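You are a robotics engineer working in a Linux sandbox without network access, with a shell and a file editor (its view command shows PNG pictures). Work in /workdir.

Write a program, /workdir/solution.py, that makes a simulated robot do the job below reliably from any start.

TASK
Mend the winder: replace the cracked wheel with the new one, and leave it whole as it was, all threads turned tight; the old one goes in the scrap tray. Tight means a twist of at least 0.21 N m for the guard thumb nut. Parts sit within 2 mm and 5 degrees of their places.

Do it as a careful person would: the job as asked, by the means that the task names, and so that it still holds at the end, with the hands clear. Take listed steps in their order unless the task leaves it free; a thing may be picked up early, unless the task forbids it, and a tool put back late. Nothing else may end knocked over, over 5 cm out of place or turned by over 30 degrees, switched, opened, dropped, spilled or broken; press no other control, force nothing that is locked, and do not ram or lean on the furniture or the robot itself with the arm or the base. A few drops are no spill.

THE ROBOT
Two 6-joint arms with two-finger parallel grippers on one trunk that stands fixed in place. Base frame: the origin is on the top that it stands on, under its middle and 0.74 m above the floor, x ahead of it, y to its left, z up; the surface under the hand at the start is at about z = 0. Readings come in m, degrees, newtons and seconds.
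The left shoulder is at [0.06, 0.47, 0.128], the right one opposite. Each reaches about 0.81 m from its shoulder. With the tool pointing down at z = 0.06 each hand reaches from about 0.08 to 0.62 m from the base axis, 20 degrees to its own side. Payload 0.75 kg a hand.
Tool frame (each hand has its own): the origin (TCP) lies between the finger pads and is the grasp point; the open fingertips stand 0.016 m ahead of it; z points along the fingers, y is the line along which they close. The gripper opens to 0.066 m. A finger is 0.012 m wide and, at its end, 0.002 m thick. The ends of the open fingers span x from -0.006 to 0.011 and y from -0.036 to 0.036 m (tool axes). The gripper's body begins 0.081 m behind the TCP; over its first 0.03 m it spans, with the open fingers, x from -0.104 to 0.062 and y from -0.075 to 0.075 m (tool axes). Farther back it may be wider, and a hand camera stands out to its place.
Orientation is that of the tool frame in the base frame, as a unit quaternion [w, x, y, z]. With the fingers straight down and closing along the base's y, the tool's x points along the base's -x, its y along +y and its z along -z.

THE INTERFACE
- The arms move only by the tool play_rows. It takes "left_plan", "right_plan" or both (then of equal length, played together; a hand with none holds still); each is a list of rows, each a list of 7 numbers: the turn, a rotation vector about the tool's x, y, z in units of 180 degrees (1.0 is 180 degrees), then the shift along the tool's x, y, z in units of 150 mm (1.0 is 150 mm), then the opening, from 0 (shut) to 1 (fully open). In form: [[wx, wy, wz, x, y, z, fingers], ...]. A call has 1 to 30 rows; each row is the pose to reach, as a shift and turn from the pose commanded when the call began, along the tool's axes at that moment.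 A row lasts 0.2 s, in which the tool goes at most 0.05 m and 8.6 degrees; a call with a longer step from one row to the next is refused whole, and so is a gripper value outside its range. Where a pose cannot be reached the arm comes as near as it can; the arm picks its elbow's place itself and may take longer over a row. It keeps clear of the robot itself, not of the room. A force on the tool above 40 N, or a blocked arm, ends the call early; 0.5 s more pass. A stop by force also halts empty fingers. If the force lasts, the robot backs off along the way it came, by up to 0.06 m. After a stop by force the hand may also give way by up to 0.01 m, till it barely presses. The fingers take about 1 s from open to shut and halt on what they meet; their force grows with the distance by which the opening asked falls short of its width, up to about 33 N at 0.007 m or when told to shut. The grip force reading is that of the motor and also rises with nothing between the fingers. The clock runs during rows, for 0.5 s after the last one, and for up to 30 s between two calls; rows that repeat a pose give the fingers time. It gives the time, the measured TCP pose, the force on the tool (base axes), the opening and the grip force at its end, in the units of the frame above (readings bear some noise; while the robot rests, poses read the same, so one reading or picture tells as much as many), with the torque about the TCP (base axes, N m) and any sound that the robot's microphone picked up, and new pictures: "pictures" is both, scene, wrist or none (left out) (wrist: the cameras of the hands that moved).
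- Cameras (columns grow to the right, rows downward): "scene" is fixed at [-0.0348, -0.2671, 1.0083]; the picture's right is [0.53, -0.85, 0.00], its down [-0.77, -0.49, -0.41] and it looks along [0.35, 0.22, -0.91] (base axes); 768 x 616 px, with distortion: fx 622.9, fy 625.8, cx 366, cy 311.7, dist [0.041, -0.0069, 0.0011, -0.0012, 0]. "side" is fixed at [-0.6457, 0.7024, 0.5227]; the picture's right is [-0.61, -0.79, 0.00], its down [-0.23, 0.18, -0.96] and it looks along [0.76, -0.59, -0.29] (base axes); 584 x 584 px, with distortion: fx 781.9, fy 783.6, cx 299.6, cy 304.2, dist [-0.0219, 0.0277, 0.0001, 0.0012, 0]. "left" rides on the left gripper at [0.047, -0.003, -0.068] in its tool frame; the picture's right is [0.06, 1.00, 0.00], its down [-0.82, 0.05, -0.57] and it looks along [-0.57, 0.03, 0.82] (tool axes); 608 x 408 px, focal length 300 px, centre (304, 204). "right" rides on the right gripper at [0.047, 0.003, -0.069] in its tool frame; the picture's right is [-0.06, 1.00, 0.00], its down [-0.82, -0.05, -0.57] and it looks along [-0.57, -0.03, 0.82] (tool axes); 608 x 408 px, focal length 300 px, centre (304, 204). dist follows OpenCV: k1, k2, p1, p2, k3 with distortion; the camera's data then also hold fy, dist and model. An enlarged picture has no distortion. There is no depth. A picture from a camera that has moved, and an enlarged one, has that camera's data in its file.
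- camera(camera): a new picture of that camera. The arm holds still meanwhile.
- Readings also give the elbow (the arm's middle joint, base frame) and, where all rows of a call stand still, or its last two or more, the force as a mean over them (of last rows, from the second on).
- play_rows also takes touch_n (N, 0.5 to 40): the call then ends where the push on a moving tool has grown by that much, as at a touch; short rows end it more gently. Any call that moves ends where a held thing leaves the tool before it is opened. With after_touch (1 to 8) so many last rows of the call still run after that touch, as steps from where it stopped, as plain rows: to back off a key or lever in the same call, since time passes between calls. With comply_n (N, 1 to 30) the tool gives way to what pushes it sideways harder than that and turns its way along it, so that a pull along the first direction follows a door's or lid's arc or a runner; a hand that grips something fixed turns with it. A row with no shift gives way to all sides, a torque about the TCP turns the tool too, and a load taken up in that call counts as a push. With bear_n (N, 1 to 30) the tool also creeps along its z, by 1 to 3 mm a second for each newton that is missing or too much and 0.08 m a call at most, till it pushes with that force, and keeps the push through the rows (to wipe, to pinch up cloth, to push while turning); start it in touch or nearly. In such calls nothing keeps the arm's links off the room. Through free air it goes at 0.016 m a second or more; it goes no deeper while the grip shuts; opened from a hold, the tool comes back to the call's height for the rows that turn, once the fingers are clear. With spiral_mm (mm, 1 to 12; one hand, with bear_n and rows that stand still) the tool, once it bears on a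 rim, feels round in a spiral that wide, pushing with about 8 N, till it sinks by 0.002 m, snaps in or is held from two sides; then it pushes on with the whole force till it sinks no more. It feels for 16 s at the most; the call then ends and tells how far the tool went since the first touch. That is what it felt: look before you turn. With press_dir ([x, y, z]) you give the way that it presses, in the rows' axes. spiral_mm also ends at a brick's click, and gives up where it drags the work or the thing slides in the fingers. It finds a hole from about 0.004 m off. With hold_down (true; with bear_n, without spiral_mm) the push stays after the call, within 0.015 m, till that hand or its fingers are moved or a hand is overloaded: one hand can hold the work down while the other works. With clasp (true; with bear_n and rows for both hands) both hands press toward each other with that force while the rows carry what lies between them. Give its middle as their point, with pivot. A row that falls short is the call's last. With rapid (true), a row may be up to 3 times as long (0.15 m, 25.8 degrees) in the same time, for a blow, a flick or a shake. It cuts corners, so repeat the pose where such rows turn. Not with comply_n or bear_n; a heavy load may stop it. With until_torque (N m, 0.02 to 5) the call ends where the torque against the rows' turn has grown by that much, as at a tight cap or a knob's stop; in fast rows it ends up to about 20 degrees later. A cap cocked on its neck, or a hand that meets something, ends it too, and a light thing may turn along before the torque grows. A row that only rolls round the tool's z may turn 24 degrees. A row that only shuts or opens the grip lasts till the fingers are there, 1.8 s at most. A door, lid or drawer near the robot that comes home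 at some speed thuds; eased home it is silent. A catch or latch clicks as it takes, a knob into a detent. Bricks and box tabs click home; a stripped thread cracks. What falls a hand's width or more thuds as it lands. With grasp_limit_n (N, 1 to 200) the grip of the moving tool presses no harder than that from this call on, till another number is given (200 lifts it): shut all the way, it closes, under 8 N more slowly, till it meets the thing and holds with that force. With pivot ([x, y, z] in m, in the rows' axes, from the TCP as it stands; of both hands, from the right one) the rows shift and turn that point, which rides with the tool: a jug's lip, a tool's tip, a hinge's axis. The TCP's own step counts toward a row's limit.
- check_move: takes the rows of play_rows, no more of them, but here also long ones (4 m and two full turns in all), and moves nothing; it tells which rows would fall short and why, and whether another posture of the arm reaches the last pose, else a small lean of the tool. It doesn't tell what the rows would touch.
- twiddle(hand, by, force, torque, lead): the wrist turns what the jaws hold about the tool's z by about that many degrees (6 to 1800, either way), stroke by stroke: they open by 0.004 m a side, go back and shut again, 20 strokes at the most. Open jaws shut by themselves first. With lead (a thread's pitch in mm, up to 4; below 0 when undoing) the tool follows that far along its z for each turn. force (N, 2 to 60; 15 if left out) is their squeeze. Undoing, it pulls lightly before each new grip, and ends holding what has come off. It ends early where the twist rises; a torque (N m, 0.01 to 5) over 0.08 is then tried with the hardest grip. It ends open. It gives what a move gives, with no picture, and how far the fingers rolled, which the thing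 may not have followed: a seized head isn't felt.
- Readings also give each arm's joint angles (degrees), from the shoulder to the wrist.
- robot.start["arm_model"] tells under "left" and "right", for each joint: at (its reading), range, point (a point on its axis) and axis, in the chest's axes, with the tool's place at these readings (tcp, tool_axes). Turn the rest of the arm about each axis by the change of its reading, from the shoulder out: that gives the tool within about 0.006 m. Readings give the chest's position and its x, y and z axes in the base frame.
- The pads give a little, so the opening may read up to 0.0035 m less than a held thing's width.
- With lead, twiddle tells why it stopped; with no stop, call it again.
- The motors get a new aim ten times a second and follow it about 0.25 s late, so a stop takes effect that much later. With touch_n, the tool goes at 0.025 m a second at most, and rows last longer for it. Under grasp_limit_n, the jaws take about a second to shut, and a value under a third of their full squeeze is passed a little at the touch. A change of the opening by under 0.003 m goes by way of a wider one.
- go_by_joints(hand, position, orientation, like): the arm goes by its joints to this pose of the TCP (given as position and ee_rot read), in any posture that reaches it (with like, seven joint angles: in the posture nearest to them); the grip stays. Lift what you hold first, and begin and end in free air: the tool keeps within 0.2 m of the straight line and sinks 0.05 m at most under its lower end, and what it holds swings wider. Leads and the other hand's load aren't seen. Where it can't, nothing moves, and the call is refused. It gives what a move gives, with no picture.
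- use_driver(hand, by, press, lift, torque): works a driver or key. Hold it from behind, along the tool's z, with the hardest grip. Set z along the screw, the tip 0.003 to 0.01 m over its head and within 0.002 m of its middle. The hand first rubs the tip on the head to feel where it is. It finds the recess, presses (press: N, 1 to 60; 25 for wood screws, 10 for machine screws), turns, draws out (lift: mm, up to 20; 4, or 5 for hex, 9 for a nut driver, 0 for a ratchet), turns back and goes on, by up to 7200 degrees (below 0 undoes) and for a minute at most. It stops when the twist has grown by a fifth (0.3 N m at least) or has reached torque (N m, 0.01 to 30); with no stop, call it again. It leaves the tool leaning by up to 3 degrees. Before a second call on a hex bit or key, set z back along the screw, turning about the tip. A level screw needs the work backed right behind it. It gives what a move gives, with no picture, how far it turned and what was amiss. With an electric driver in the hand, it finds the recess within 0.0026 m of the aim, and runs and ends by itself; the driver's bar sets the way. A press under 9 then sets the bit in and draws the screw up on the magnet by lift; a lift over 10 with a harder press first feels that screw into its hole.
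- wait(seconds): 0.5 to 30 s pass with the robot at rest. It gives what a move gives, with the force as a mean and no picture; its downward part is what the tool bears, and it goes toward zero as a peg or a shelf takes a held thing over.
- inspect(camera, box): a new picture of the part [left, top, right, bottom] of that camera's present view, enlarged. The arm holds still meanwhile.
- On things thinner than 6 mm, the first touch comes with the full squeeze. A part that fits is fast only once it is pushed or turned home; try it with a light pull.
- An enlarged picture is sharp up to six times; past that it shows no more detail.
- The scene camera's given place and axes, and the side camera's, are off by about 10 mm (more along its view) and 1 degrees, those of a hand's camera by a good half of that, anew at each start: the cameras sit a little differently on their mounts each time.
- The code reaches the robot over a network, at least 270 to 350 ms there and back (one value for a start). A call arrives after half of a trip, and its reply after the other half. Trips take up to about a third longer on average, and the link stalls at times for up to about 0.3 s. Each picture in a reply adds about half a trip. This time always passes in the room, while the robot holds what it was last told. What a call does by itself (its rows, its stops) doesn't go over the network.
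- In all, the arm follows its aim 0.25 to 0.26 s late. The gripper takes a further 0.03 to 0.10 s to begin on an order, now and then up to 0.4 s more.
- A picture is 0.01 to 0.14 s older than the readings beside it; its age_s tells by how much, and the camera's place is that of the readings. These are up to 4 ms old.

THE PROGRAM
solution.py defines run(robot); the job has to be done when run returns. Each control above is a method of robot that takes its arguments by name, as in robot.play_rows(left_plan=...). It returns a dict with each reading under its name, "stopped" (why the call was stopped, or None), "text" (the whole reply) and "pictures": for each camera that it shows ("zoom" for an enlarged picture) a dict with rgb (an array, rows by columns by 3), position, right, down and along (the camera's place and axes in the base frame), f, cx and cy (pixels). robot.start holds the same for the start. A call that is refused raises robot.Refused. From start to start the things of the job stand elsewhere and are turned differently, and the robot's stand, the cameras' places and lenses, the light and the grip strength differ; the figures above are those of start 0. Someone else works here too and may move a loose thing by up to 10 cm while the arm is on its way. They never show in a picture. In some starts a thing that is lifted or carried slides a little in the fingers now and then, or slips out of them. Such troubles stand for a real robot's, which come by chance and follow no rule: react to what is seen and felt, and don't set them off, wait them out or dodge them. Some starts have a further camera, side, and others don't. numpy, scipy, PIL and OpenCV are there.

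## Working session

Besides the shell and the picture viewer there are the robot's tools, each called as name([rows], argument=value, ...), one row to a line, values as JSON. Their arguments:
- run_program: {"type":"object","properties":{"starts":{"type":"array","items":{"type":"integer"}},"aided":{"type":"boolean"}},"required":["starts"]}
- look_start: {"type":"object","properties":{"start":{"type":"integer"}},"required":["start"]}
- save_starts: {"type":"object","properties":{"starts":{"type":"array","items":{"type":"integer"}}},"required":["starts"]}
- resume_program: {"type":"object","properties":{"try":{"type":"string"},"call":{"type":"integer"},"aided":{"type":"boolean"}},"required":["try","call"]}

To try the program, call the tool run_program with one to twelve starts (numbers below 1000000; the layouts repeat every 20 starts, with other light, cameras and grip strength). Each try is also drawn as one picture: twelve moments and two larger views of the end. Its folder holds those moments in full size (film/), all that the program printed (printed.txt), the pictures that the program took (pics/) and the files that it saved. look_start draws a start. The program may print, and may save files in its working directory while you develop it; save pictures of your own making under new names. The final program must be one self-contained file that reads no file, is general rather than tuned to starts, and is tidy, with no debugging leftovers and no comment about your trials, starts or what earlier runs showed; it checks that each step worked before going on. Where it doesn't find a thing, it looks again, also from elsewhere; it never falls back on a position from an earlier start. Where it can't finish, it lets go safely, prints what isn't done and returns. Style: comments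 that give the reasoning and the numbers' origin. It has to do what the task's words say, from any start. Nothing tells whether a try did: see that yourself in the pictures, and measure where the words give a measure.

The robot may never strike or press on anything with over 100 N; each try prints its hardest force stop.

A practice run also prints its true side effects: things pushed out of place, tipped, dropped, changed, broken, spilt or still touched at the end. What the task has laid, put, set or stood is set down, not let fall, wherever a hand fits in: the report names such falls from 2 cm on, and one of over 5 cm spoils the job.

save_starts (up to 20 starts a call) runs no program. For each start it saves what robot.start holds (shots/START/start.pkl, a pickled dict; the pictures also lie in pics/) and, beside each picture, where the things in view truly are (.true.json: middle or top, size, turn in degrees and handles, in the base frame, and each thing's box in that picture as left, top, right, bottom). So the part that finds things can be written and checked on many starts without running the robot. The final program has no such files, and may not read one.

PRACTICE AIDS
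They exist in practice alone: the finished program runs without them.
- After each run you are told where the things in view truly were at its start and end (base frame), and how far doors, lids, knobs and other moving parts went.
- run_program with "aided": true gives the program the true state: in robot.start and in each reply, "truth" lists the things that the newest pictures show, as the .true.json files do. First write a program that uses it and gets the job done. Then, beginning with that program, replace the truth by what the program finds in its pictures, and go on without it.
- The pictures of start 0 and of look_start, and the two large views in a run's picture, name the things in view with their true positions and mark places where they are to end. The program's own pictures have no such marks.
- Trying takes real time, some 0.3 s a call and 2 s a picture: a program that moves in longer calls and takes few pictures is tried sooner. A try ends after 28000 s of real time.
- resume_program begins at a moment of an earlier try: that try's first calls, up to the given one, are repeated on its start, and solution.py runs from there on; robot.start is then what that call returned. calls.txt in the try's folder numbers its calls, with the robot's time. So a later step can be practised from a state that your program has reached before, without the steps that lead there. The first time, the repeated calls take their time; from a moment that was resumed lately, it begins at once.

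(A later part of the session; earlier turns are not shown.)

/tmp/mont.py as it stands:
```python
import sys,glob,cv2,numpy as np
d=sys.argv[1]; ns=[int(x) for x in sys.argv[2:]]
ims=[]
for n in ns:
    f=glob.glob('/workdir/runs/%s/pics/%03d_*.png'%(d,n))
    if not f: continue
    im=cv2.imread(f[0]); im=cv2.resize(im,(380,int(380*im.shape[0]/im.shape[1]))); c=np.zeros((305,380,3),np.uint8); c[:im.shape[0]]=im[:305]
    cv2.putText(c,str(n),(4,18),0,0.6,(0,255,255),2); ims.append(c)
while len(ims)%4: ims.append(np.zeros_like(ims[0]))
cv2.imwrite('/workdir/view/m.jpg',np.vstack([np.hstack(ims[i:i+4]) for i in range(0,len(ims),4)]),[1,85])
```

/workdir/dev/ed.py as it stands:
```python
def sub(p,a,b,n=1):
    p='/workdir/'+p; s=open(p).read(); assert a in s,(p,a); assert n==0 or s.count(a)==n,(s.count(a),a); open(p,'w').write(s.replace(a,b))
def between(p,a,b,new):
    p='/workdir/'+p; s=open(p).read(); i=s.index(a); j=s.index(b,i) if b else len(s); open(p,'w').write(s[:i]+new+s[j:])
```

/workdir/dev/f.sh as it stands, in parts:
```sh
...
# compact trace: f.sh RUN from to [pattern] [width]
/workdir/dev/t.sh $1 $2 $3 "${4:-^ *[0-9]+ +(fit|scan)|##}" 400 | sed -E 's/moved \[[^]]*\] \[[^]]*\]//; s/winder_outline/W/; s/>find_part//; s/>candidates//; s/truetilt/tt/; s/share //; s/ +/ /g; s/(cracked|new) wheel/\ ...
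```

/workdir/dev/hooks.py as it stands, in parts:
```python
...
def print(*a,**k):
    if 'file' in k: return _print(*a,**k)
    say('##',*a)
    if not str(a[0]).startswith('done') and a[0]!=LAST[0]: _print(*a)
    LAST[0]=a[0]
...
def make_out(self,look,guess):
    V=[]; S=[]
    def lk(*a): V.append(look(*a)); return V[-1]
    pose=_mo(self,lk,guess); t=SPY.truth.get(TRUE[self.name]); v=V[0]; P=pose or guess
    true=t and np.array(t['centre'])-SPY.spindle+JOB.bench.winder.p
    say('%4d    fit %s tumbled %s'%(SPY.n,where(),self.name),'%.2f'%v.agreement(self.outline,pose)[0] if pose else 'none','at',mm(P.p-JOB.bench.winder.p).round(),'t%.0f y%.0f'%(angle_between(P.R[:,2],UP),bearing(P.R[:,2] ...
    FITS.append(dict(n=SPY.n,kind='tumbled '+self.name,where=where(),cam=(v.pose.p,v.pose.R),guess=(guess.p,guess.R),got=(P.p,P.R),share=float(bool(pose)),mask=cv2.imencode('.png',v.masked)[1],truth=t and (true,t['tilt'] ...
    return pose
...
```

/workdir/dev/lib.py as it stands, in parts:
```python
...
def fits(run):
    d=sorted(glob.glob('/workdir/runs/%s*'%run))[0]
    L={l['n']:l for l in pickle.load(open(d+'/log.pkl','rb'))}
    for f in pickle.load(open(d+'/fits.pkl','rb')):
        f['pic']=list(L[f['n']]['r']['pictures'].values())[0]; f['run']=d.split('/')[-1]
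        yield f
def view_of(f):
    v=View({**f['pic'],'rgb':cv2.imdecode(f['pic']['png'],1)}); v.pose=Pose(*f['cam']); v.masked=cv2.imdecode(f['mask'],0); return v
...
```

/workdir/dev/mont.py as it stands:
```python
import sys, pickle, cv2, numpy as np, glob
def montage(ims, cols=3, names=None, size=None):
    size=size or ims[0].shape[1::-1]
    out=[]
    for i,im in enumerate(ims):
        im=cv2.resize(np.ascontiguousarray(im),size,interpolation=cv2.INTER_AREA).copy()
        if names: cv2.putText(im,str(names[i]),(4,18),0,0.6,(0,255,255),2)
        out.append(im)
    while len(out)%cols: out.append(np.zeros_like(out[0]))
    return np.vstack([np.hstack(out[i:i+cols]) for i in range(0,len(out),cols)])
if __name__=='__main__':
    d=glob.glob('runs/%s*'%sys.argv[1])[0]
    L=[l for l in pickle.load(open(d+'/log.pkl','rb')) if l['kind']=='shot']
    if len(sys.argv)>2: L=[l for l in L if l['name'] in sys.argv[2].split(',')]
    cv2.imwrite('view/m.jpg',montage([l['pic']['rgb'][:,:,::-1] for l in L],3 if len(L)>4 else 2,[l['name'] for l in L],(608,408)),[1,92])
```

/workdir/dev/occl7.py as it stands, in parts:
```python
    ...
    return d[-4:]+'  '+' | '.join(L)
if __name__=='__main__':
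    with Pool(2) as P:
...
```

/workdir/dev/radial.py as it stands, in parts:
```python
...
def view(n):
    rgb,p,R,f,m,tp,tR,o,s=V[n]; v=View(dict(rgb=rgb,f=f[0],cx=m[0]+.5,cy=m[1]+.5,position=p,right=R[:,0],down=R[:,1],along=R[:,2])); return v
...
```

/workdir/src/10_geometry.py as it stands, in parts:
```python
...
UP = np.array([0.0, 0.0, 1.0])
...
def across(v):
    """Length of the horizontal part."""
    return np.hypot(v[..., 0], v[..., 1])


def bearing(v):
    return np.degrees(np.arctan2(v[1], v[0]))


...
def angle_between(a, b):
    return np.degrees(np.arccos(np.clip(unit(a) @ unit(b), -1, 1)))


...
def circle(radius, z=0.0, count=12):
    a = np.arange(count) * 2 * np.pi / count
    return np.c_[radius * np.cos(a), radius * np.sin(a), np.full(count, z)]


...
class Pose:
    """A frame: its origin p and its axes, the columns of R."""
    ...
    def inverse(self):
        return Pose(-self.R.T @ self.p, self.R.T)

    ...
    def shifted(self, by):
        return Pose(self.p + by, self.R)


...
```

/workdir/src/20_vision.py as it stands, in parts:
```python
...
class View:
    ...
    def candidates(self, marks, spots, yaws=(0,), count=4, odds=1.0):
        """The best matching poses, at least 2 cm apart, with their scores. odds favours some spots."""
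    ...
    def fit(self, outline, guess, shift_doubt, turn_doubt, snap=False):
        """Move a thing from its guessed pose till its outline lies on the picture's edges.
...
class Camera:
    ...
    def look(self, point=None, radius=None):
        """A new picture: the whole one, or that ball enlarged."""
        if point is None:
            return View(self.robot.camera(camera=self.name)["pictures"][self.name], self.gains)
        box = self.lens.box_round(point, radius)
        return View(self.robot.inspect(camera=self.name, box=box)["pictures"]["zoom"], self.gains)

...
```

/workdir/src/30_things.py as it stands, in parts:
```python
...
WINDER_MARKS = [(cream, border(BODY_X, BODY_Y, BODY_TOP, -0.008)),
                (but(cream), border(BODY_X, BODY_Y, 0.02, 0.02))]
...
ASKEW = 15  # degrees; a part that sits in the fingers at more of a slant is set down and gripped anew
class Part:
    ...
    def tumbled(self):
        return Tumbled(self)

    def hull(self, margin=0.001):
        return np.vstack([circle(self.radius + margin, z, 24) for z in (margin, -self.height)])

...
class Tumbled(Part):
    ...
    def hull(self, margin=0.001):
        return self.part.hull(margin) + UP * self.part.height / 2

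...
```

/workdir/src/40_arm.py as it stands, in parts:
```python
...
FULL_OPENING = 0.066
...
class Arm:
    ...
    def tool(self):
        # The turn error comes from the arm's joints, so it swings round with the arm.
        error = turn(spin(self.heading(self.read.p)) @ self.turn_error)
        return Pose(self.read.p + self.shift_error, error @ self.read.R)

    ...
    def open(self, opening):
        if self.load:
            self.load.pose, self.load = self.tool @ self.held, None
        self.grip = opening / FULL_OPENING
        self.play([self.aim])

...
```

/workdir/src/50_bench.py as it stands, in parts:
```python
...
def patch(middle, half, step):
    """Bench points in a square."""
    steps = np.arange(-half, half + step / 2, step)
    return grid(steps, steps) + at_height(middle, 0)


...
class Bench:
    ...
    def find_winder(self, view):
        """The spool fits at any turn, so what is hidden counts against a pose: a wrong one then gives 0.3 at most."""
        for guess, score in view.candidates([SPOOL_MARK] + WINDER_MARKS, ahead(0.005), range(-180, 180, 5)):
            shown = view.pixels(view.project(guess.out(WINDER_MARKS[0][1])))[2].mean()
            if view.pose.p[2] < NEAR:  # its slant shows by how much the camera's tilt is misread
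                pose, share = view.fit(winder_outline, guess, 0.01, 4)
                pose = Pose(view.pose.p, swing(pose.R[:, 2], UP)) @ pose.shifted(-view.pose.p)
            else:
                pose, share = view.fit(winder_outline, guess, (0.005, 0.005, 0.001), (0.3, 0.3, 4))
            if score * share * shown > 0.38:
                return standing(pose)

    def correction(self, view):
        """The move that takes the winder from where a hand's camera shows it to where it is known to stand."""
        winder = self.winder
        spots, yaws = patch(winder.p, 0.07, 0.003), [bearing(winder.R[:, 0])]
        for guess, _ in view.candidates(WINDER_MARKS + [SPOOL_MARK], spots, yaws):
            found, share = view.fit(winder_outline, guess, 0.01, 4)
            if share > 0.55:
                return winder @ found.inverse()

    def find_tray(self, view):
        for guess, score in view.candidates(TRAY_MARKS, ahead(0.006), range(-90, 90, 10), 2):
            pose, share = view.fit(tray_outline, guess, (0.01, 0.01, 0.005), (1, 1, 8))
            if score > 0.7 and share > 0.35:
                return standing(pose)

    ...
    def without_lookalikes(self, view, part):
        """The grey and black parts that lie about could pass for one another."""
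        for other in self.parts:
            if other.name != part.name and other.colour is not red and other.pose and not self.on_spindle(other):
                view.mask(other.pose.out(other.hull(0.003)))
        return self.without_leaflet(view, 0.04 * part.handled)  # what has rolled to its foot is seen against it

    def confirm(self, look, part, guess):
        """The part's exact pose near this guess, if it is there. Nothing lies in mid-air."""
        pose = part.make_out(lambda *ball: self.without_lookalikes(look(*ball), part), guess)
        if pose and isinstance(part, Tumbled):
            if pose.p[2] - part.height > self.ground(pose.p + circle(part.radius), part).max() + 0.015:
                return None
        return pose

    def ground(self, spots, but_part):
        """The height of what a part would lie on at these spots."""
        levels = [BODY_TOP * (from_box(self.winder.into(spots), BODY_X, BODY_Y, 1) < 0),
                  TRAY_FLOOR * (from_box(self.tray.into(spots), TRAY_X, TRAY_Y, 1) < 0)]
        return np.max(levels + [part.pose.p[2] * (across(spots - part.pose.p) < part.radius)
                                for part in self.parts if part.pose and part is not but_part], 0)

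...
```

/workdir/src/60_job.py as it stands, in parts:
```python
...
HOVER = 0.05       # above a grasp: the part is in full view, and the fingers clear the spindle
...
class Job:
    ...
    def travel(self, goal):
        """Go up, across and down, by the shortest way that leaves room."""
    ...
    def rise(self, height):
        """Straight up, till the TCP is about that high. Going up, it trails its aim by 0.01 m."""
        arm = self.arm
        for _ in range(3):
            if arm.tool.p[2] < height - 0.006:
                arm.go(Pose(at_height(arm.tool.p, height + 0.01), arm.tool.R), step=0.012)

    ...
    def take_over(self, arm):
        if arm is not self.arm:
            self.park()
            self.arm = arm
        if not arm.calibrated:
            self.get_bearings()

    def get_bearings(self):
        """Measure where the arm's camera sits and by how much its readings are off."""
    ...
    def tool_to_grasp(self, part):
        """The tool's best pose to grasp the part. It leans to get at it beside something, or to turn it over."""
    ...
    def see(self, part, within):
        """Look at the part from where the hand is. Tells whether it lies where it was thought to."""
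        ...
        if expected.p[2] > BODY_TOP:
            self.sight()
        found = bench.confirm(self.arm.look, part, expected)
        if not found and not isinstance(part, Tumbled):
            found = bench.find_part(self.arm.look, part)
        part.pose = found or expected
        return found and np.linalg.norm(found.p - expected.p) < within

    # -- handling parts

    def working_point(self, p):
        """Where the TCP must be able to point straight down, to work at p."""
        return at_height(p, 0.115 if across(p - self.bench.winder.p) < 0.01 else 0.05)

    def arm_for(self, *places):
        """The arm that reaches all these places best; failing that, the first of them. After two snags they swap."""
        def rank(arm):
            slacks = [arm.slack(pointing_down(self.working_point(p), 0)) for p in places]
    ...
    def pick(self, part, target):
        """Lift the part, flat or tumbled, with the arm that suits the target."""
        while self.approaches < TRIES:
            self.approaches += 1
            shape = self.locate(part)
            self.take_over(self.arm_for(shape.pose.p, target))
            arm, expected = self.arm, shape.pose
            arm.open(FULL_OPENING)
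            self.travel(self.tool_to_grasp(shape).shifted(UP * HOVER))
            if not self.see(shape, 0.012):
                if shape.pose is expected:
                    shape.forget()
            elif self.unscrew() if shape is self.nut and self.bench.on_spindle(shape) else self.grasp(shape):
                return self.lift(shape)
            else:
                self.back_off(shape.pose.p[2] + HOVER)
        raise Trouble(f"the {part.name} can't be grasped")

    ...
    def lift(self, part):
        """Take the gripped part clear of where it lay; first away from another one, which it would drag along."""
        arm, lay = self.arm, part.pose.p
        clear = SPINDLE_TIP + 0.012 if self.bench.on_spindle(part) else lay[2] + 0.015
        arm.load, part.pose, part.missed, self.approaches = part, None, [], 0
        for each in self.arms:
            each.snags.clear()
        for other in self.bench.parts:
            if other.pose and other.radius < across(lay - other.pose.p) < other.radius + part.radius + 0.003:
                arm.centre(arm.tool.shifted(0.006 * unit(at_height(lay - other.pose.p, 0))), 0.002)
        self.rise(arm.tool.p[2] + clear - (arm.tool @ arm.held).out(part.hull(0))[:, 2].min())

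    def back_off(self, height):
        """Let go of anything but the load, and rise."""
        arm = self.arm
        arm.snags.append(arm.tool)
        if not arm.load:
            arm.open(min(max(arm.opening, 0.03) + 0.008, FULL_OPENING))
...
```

View /workdir/view/m.jpg

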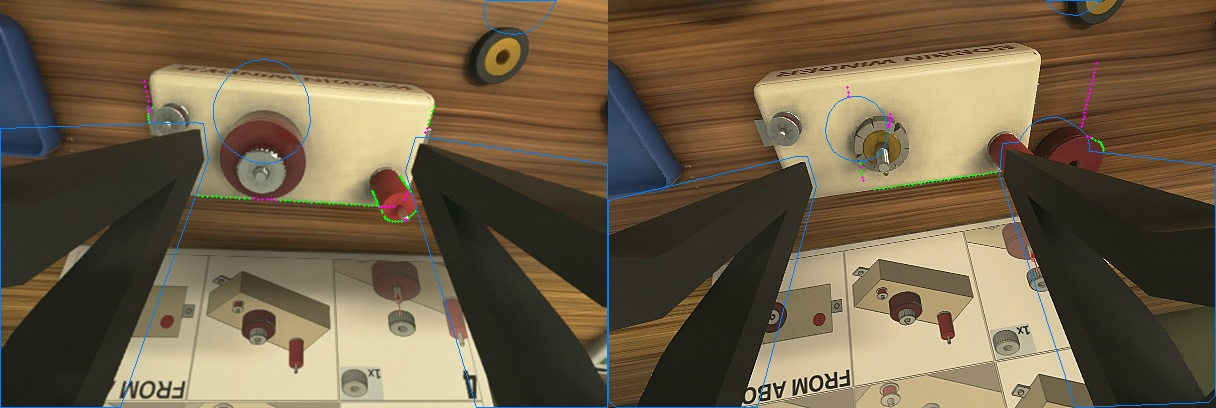

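```bash
cd /workdir && cat > dev/bear.py <<'EOF'
from lib import *
from multiprocessing import Pool
def one(d):
    out=[]; done=set()
    try: F=[f for f in fits(d[5:-8]) if f['kind']=='winder_outline' and ('get_bearings' in f['where'] or 'correction' in f['where'])]
    except Exception as e: return []
    for f in F[::-1]:
        if f['n'] in done: continue
        done.add(f['n']); v=view_of(f); W=Pose(*f['W']); row=[]
        for guess,score in v.candidates(WINDER_MARKS,patch(W.p,0.07,0.003),[bearing(W.R[:,0])],3):
            found,share=v.fit(winder_outline,guess,0.01,4); row.append((round(score,2),round(share,2),round(np.linalg.norm(found.p-f['got'][0])*1e3)))
        out.append((d[5:-8].replace('_start',':'),f['n'],'B' if 'get_b' in f['where'] else 's',round(f['share'],2),[tuple(map(float,r)) for r in row]))
    return out
if __name__=='__main__':
    with Pool(2) as P: R=sum(P.map(one,sorted(glob.glob('runs/*/log.pkl')),1),[])
    print(len(R),'first scores',np.percentile([r[4][0][0] for r in R if r[4] and r[2]=='B'],[0,5,25,50]),'shares',np.percentile([r[4][0][1] for r in R if r[4] and r[2]=='B'],[0,5,25,50]))
    for r in R:
        if not r[4] or r[4][0][2]>3 or r[4][0][0]<0.75 or r[4][0][1]<0.6: print(*r)
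    print('wrong later ones',sorted([c for r in R for c in r[4][1:] if c[2]>12 and c[1]>0.55],key=lambda c:-c[0]*c[1])[:12])
EOF
time OMP_NUM_THREADS=1 OPENBLAS_NUM_THREADS=1 python3 dev/bear.py
```

```text
87 first scores [0.76   0.8055 0.87   0.91  ] shares [0.48  0.631 0.72  0.75 ]
033:229 166 B 0.71 [(0.98, 0.72, 16.0), (0.72, 0.61, 25.0), (0.69, 0.38, 32.0)]
034:229 160 B 0.73 [(0.98, 0.73, 17.0), (0.71, 0.65, 24.0), (0.7, 0.31, 31.0)]
045:2024 6 s 0.78 [(0.91, 0.77, 8.0), (0.91, 0.79, 6.0), (0.65, 0.49, 27.0)]
045:2096 162 B 0.57 [(1.0, 0.87, 60.0), (0.78, 0.62, 45.0), (0.71, 0.35, 89.0)]
045:2096 14 s 0.8 [(0.82, 0.21, 34.0), (0.81, 0.8, 0.0), (0.67, 0.22, 32.0)]
045:2124 19 B 0.91 [(0.8, 0.48, 37.0), (0.75, 0.91, 0.0), (0.68, 0.91, 0.0)]
045:2124 15 B 0.5 [(0.83, 0.5, 0.0), (0.73, 0.18, 30.0), (0.67, 0.77, 11.0)]
045:2148 10 s 0.96 [(0.99, 0.94, 6.0), (0.86, 0.96, 10.0), (0.71, 0.94, 4.0)]
wrong later ones [(0.89, 0.92, 18.0), (0.78, 0.62, 45.0), (0.81, 0.57, 70.0), (0.71, 0.65, 24.0), (0.72, 0.61, 25.0), (0.7, 0.61, 32.0), (0.61, 0.57, 25.0)]
real	0m27.322s
user	0m27.823s
sys	0m1.398s
```

```bash
cd /workdir && cat > /tmp/e95.py <<'EOF'
import sys; sys.path.insert(0,'/workdir/dev')
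from ed import *
B='src/50_bench.py'; J='src/60_job.py'
between(B,'    def correction(self, view):','    def find_tray(','''    def correction(self, view):
        """The move that takes the winder from where a hand's camera shows it to where it is known to stand.

        Only its body is sought: a finger may hide the spool, and the guard would then pass for it.
        """
        winder, best, fair = self.winder, None, 0.5  # shifted along its length, it gives less than that
        for guess, score in view.candidates(WINDER_MARKS, patch(winder.p, 0.07, 0.003), [bearing(winder.R[:, 0])]):
            found, share = view.fit(winder_outline, guess, 0.01, 4)
            if score * share > fair:
                best, fair = winder @ found.inverse(), score * share
        return best

''')
sub(B,'''        """The part's exact pose near this guess, if it is there. Nothing lies in mid-air."""
        pose = part.make_out(lambda *ball: self.without_lookalikes(look(*ball), part), guess)
        if pose and isinstance(part, Tumbled):
            if pose.p[2] - part.height > self.ground(pose.p + circle(part.radius), part).max() + 0.015:
                return None
''','''        """The part's exact pose near this guess, if it is there."""
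        pose = part.make_out(lambda *ball: self.without_lookalikes(look(*ball), part), guess)
        if pose and isinstance(part, Tumbled):  # it can't stand in mid-air, or where the spindle does
            aloft = pose.p[2] - part.height - self.ground(pose.p + circle(part.radius), part).max()
            if aloft > 0.015 or across(pose.p - self.winder.p) < 0.006:
                return None
''')
sub(J,'''    # -- handling parts
''','''    def lies_flat(self, part):
        """Look whether a part that seems to have tumbled lies flat after all, as a half hidden one may."""
        pose = self.bench.confirm(self.arm.look, part, Pose(part.tumbled.pose.p + UP * part.height / 2))
        if pose and angle_between(pose.R[:, 2], UP) < ASKEW:
            part.pose, part.tumbled.pose = pose, None
        return part.pose

    # -- handling parts
''')
sub(J,'''            arm, expected = self.arm, shape.pose
            arm.open(FULL_OPENING)
            self.travel(self.tool_to_grasp(shape).shifted(UP * HOVER))
            if not self.see(shape, 0.012):
''','''            if self.approaches % 4 == 0:  # an arm that keeps missing may be wrong about where it is
                self.get_bearings()
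            arm, expected = self.arm, shape.pose
            arm.open(FULL_OPENING)
            self.travel(self.tool_to_grasp(shape).shifted(UP * HOVER))
            there = self.see(shape, 0.012)
            if shape is not part and self.lies_flat(part):
                continue
            if not there:
''')
sub(J,'''        self.rise(arm.tool.p[2] + clear - (arm.tool @ arm.held).out(part.hull(0))[:, 2].min())
''','''        try:
            self.rise(arm.tool.p[2] + clear - (arm.tool @ arm.held).out(part.hull(0))[:, 2].min())
        except Mishap:
            if arm.load:  # what doesn't come is let go, not forced
                arm.open(part.opening)
            raise
''')
EOF
python3 /tmp/e95.py && sed -i "s/print(len(R),'first/print('best product',np.percentile([max(c[0]*c[1] for c in r[4]) for r in R if r[2]=='B'],[0,3,10,25,50]));print(len(R),'first/" dev/bear.py && OMP_NUM_THREADS=1 OPENBLAS_NUM_THREADS=1 python3 dev/bear.py | head -1
for s in 2148 2024 2158 2098; do echo == $s; grep -E "find_tray tray_outline share (0\.[3-9]|1)" runs/045_start$s/trace.txt | cut -c1-130; grep -E "check>" runs/045_start$s/trace.txt | grep -c "lookouts>go"; done; grep -E "^ *[0-9]+ [lr] .*(scrap|put_down)" runs/045_start2148/trace.txt | tail -12 | cut -c1-130; grep -E "^ *[0-9]+ [lr] " runs/045_start2148/trace.txt | tail -4 | cut -c1-100
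```

```text
best product [0.5159 0.5462 0.5671 0.6556 0.6808]
== 2148
   4    fit search>take_stock>find_tray tray_outline share 0.80 moved [-0.6  0.7 -0.1] [-0.  -0.  -0.1] 
  16    fit search>take_stock>find_tray tray_outline share 0.47 moved [-0.   0.9 -0.2] [ 0.  -0.1 -9.7] 
 196    fit bring>scrap>find_tray tray_outline share 0.63 moved [ 0.   1.9 -0.4] [-0.  -0.2 -0.5] 
 431    fit check>find_tray tray_outline share 0.80 moved [-0.   2.9 -0.3] [-0.1 -0.  -0.3] 
0
== 2024
   4    fit search>take_stock>find_tray tray_outline share 0.93 moved [6.4 1.  0.5] [0.1 0.1 0.2] 
   4    fit search>take_stock>find_tray tray_outline share 0.95 moved [-22.3   5.7  -2.7] [0.1 0.1 0.2] 
  16    fit search>take_stock>find_tray tray_outline share 0.40 moved [ 2.7 -0.6 -0.3] [-0.   0.  -2.5] 
 188    fit bring>scrap>find_tray tray_outline share 0.90 moved [-0.  -0.7  0.5] [-0. -0. -0.] 
 426    fit check>find_tray tray_outline share 0.95 moved [6.5 1.2 0.5] [0.1 0.1 0.3] 
 426    fit check>find_tray tray_outline share 0.95 moved [-22.2   5.9  -2.7] [0.1 0.1 0.3] 
0
== 2158
   4    fit search>take_stock>find_tray tray_outline share 0.80 moved [ 4.1 -5.6  0.9] [-0. -0. -1.] 
   4    fit search>take_stock>find_tray tray_outline share 0.80 moved [-24.6  -0.8  -2.3] [  0.   -0.  -10.9] 
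  12    fit search>take_stock>find_tray tray_outline share 0.57 moved [ 5.1 -0.2 -0.5] [-0.   0.  -2.5] 
 219    fit bring>scrap>find_tray tray_outline share 0.63 moved [ 4.3 -0.9 -1.8] [ 0.  -0.2 -4.4] 
 224    fit bring>scrap>find_tray tray_outline share 0.67 moved [ 0.1  1.4 -3.2] [-0.  -0.2 -3.1] 
 441    fit check>find_tray tray_outline share 0.80 moved [ 4.  -5.7  0.9] [-0. -0. -1.] 
0
== 2098
   4    fit search>take_stock>find_tray tray_outline share 0.85 moved [3.1 3.9 0.1] [-0.   0.  -0.4] 
   4    fit search>take_stock>find_tray tray_outline share 0.45 moved [-0.8 -1.3 -0. ] [ 0.  -0.   1.2] 
  12    fit search>take_stock>find_tray tray_outline share 0.53 moved [ 0.7 -0.  -0.1] [ 0.  -0.   6.9] 
 241    fit bring>scrap>find_tray tray_outline share 0.47 moved [ 3.1  0.9 -1.3] [ 0.  -0.1 -2.3] 
 246    fit bring>scrap>find_tray tray_outline share 0.70 moved [ 0.1  2.4 -1.1] [-0.  -0.2 -2.2] 
 493    fit check>find_tray tray_outline share 0.82 moved [3.  3.7 0.1] [ 0.   0.  -0.3] 
 493    fit check>find_tray tray_outline share 0.45 moved [-0.8 -1.3 -0. ] [ 0.  -0.   1.2] 
0
 154 l   289 put_down_nearby>put_down>open 1 p -79.5 181.7 21.5 lag -3 2 0 F 0.0 -2.5 -0.4 M -0.02 o 66.2 
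 155 l   291 put_down>rise>go 6 p -79.1 186.1 77.8 lag -3 1 0 F 0.5 -0.2 -4.9 M 0.05 o 66.2 
 195 r   349 scrap>travel>go 19 p -48.4 -237.5 125.7 lag -1 1 13 F 0.6 5.7 0.4 M 0.0 o 36.4 
 200 r   356 put_down>travel>go 8 p -17.7 -234.9 59.9 lag -1 -4 -1 F -0.1 1.6 2.0 M 0.0 o 36.4 
 201 r   357 put_down>lower>nudge 2 p -16.8 -239.3 53.9 lag -1 -4 -5 F -0.1 1.5 2.9 M 0.03 o 36.4 
 202 r   358 put_down>lower>nudge 2 p -17.7 -239.2 47.4 lag -2 -4 -5 F 1.2 0.6 1.8 M 0.09 o 36.4 
 203 r   360 put_down>lower>nudge 2 p -19.1 -238.8 42.8 lag -3 -4 -4 F 1.1 2.0 2.0 M 0.05 o 36.4 
 204 r   361 put_down>lower>nudge 2 p -19.0 -238.4 35.2 lag -3 -4 -6 F 1.0 0.5 2.8 M 0.02 o 36.4 
 205 r   362 put_down>lower>nudge 1 p -18.6 -238.8 31.4 lag -2 -4 -4 F 0.2 0.7 1.9 M -0.02 o 36.4 
 206 r   364 put_down>sink>shift 7 p -18.1 -237.9 19.4 lag -2 -4 -3 F -0.2 -2.0 0.8 M -0.03 o 36.4 stopped in row 6 (right hand): 
 207 r   365 scrap>put_down>open 1 p -18.1 -238.5 19.6 lag -2 -5 0 F -0.6 -2.6 4.8 M 0.0 o 54.3 
 208 r   367 put_down>rise>go 6 p -17.4 -238.1 75.0 lag -2 -5 0 F -0.7 -1.1 -3.0 M 0.02 o 54.3 
 426 l   685 screw_on>tighten>open 1 p 2.2 -0.4 92.9 lag 2 1 -1 F 1.3 -3.1 1.0 M 0.03 o 46.4 
 427 l   687 screw_on>rise>go 5 p 1.7 1.0 135.9 lag 1 0 -1 F 0.8 -1.9 -3.2 M -0.03 o 46.4 
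 429 l   694 park>travel>go 30 p 77.7 390.5 293.0 lag 0 -1 11 F 0.1 -0.4 -3.4 M -0.02 o 46.4 
 430 l   696 park>travel>go 3 p 82.4 416.6 305.0 lag 3 -2 6 F -2.3 -0.2 -4.1 M 0.0 o 46.4 
```

```bash
cd /workdir && ls && ls src keep dev && cat dev/build.sh && wc -l src/* solution.py
```

```text
__pycache__
dev
keep
pics
runs
shots
solution.py
src
start0
view
dev:
ba.py
base0.py
bear.py
build.sh
calib.py
cams.py
cast.py
diff.py
drop.py
drop2.py
drop3.py
ed.py
exp1.py
exp10.py
exp2.py
exp3.py
exp4.py
exp5.py
exp6.py
exp7.py
exp8.py
exp9.py
exp_common.py
exp_res.py
f.sh
fing.py
fing2.py
flat2.py
flatset.py
g.sh
geo0.py
geo1.py
gout.py
he.py
held2.py
heldstats.py
hooks.py
leaf.py
leaf2.py
leaf3.py
leaf4.py
lib.py
mast.py
mont.py
moved.py
negs.py
occl.py
occl2.py
occl3.py
occl4.py
occl5.py
occl6.py
occl7.py
pics.py
radial.py
refind.py
refit.py
replay.py
rimpics.py
scene0.py
show_starts.py
showfit.py
sights.py
slip.py
starts.py
t.sh
tilt.py
tilt2.py
top.py
tr.py
tum0.py
tum1.py
tum2.py
tum3.py
tum4.py
tum5.py
tum5show.py
tum6.py
tumset.py
txt.py
tyre.py
v1.py
v2.py
v3.py
v3t.py
v8.pkl
vis0.py

keep:
1035_scene.json
1035_scene.png
final_a.py
final_c.py
unused.py

src:
00_head.py
10_geometry.py
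20_vision.py
30_things.py
40_arm.py
50_bench.py
60_job.py
#!/bin/bash
# usage: build.sh            final program;  build.sh dev [RUN CALL]   with hooks (and replay)
cd /workdir; cat src/*.py > solution.py
if [ -n "$1" ]; then
  if [ -n "$2" ]; then echo "REPLAY=('$2',$3)" >> solution.py; else echo "REPLAY=None" >> solution.py; fi
  cat dev/hooks.py >> solution.py
fi
python3 -m py_compile solution.py
    22 src/00_head.py
   100 src/10_geometry.py
   300 src/20_vision.py
   263 src/30_things.py
   313 src/40_arm.py
   219 src/50_bench.py
   584 src/60_job.py
  1762 solution.py
  3563 total
```

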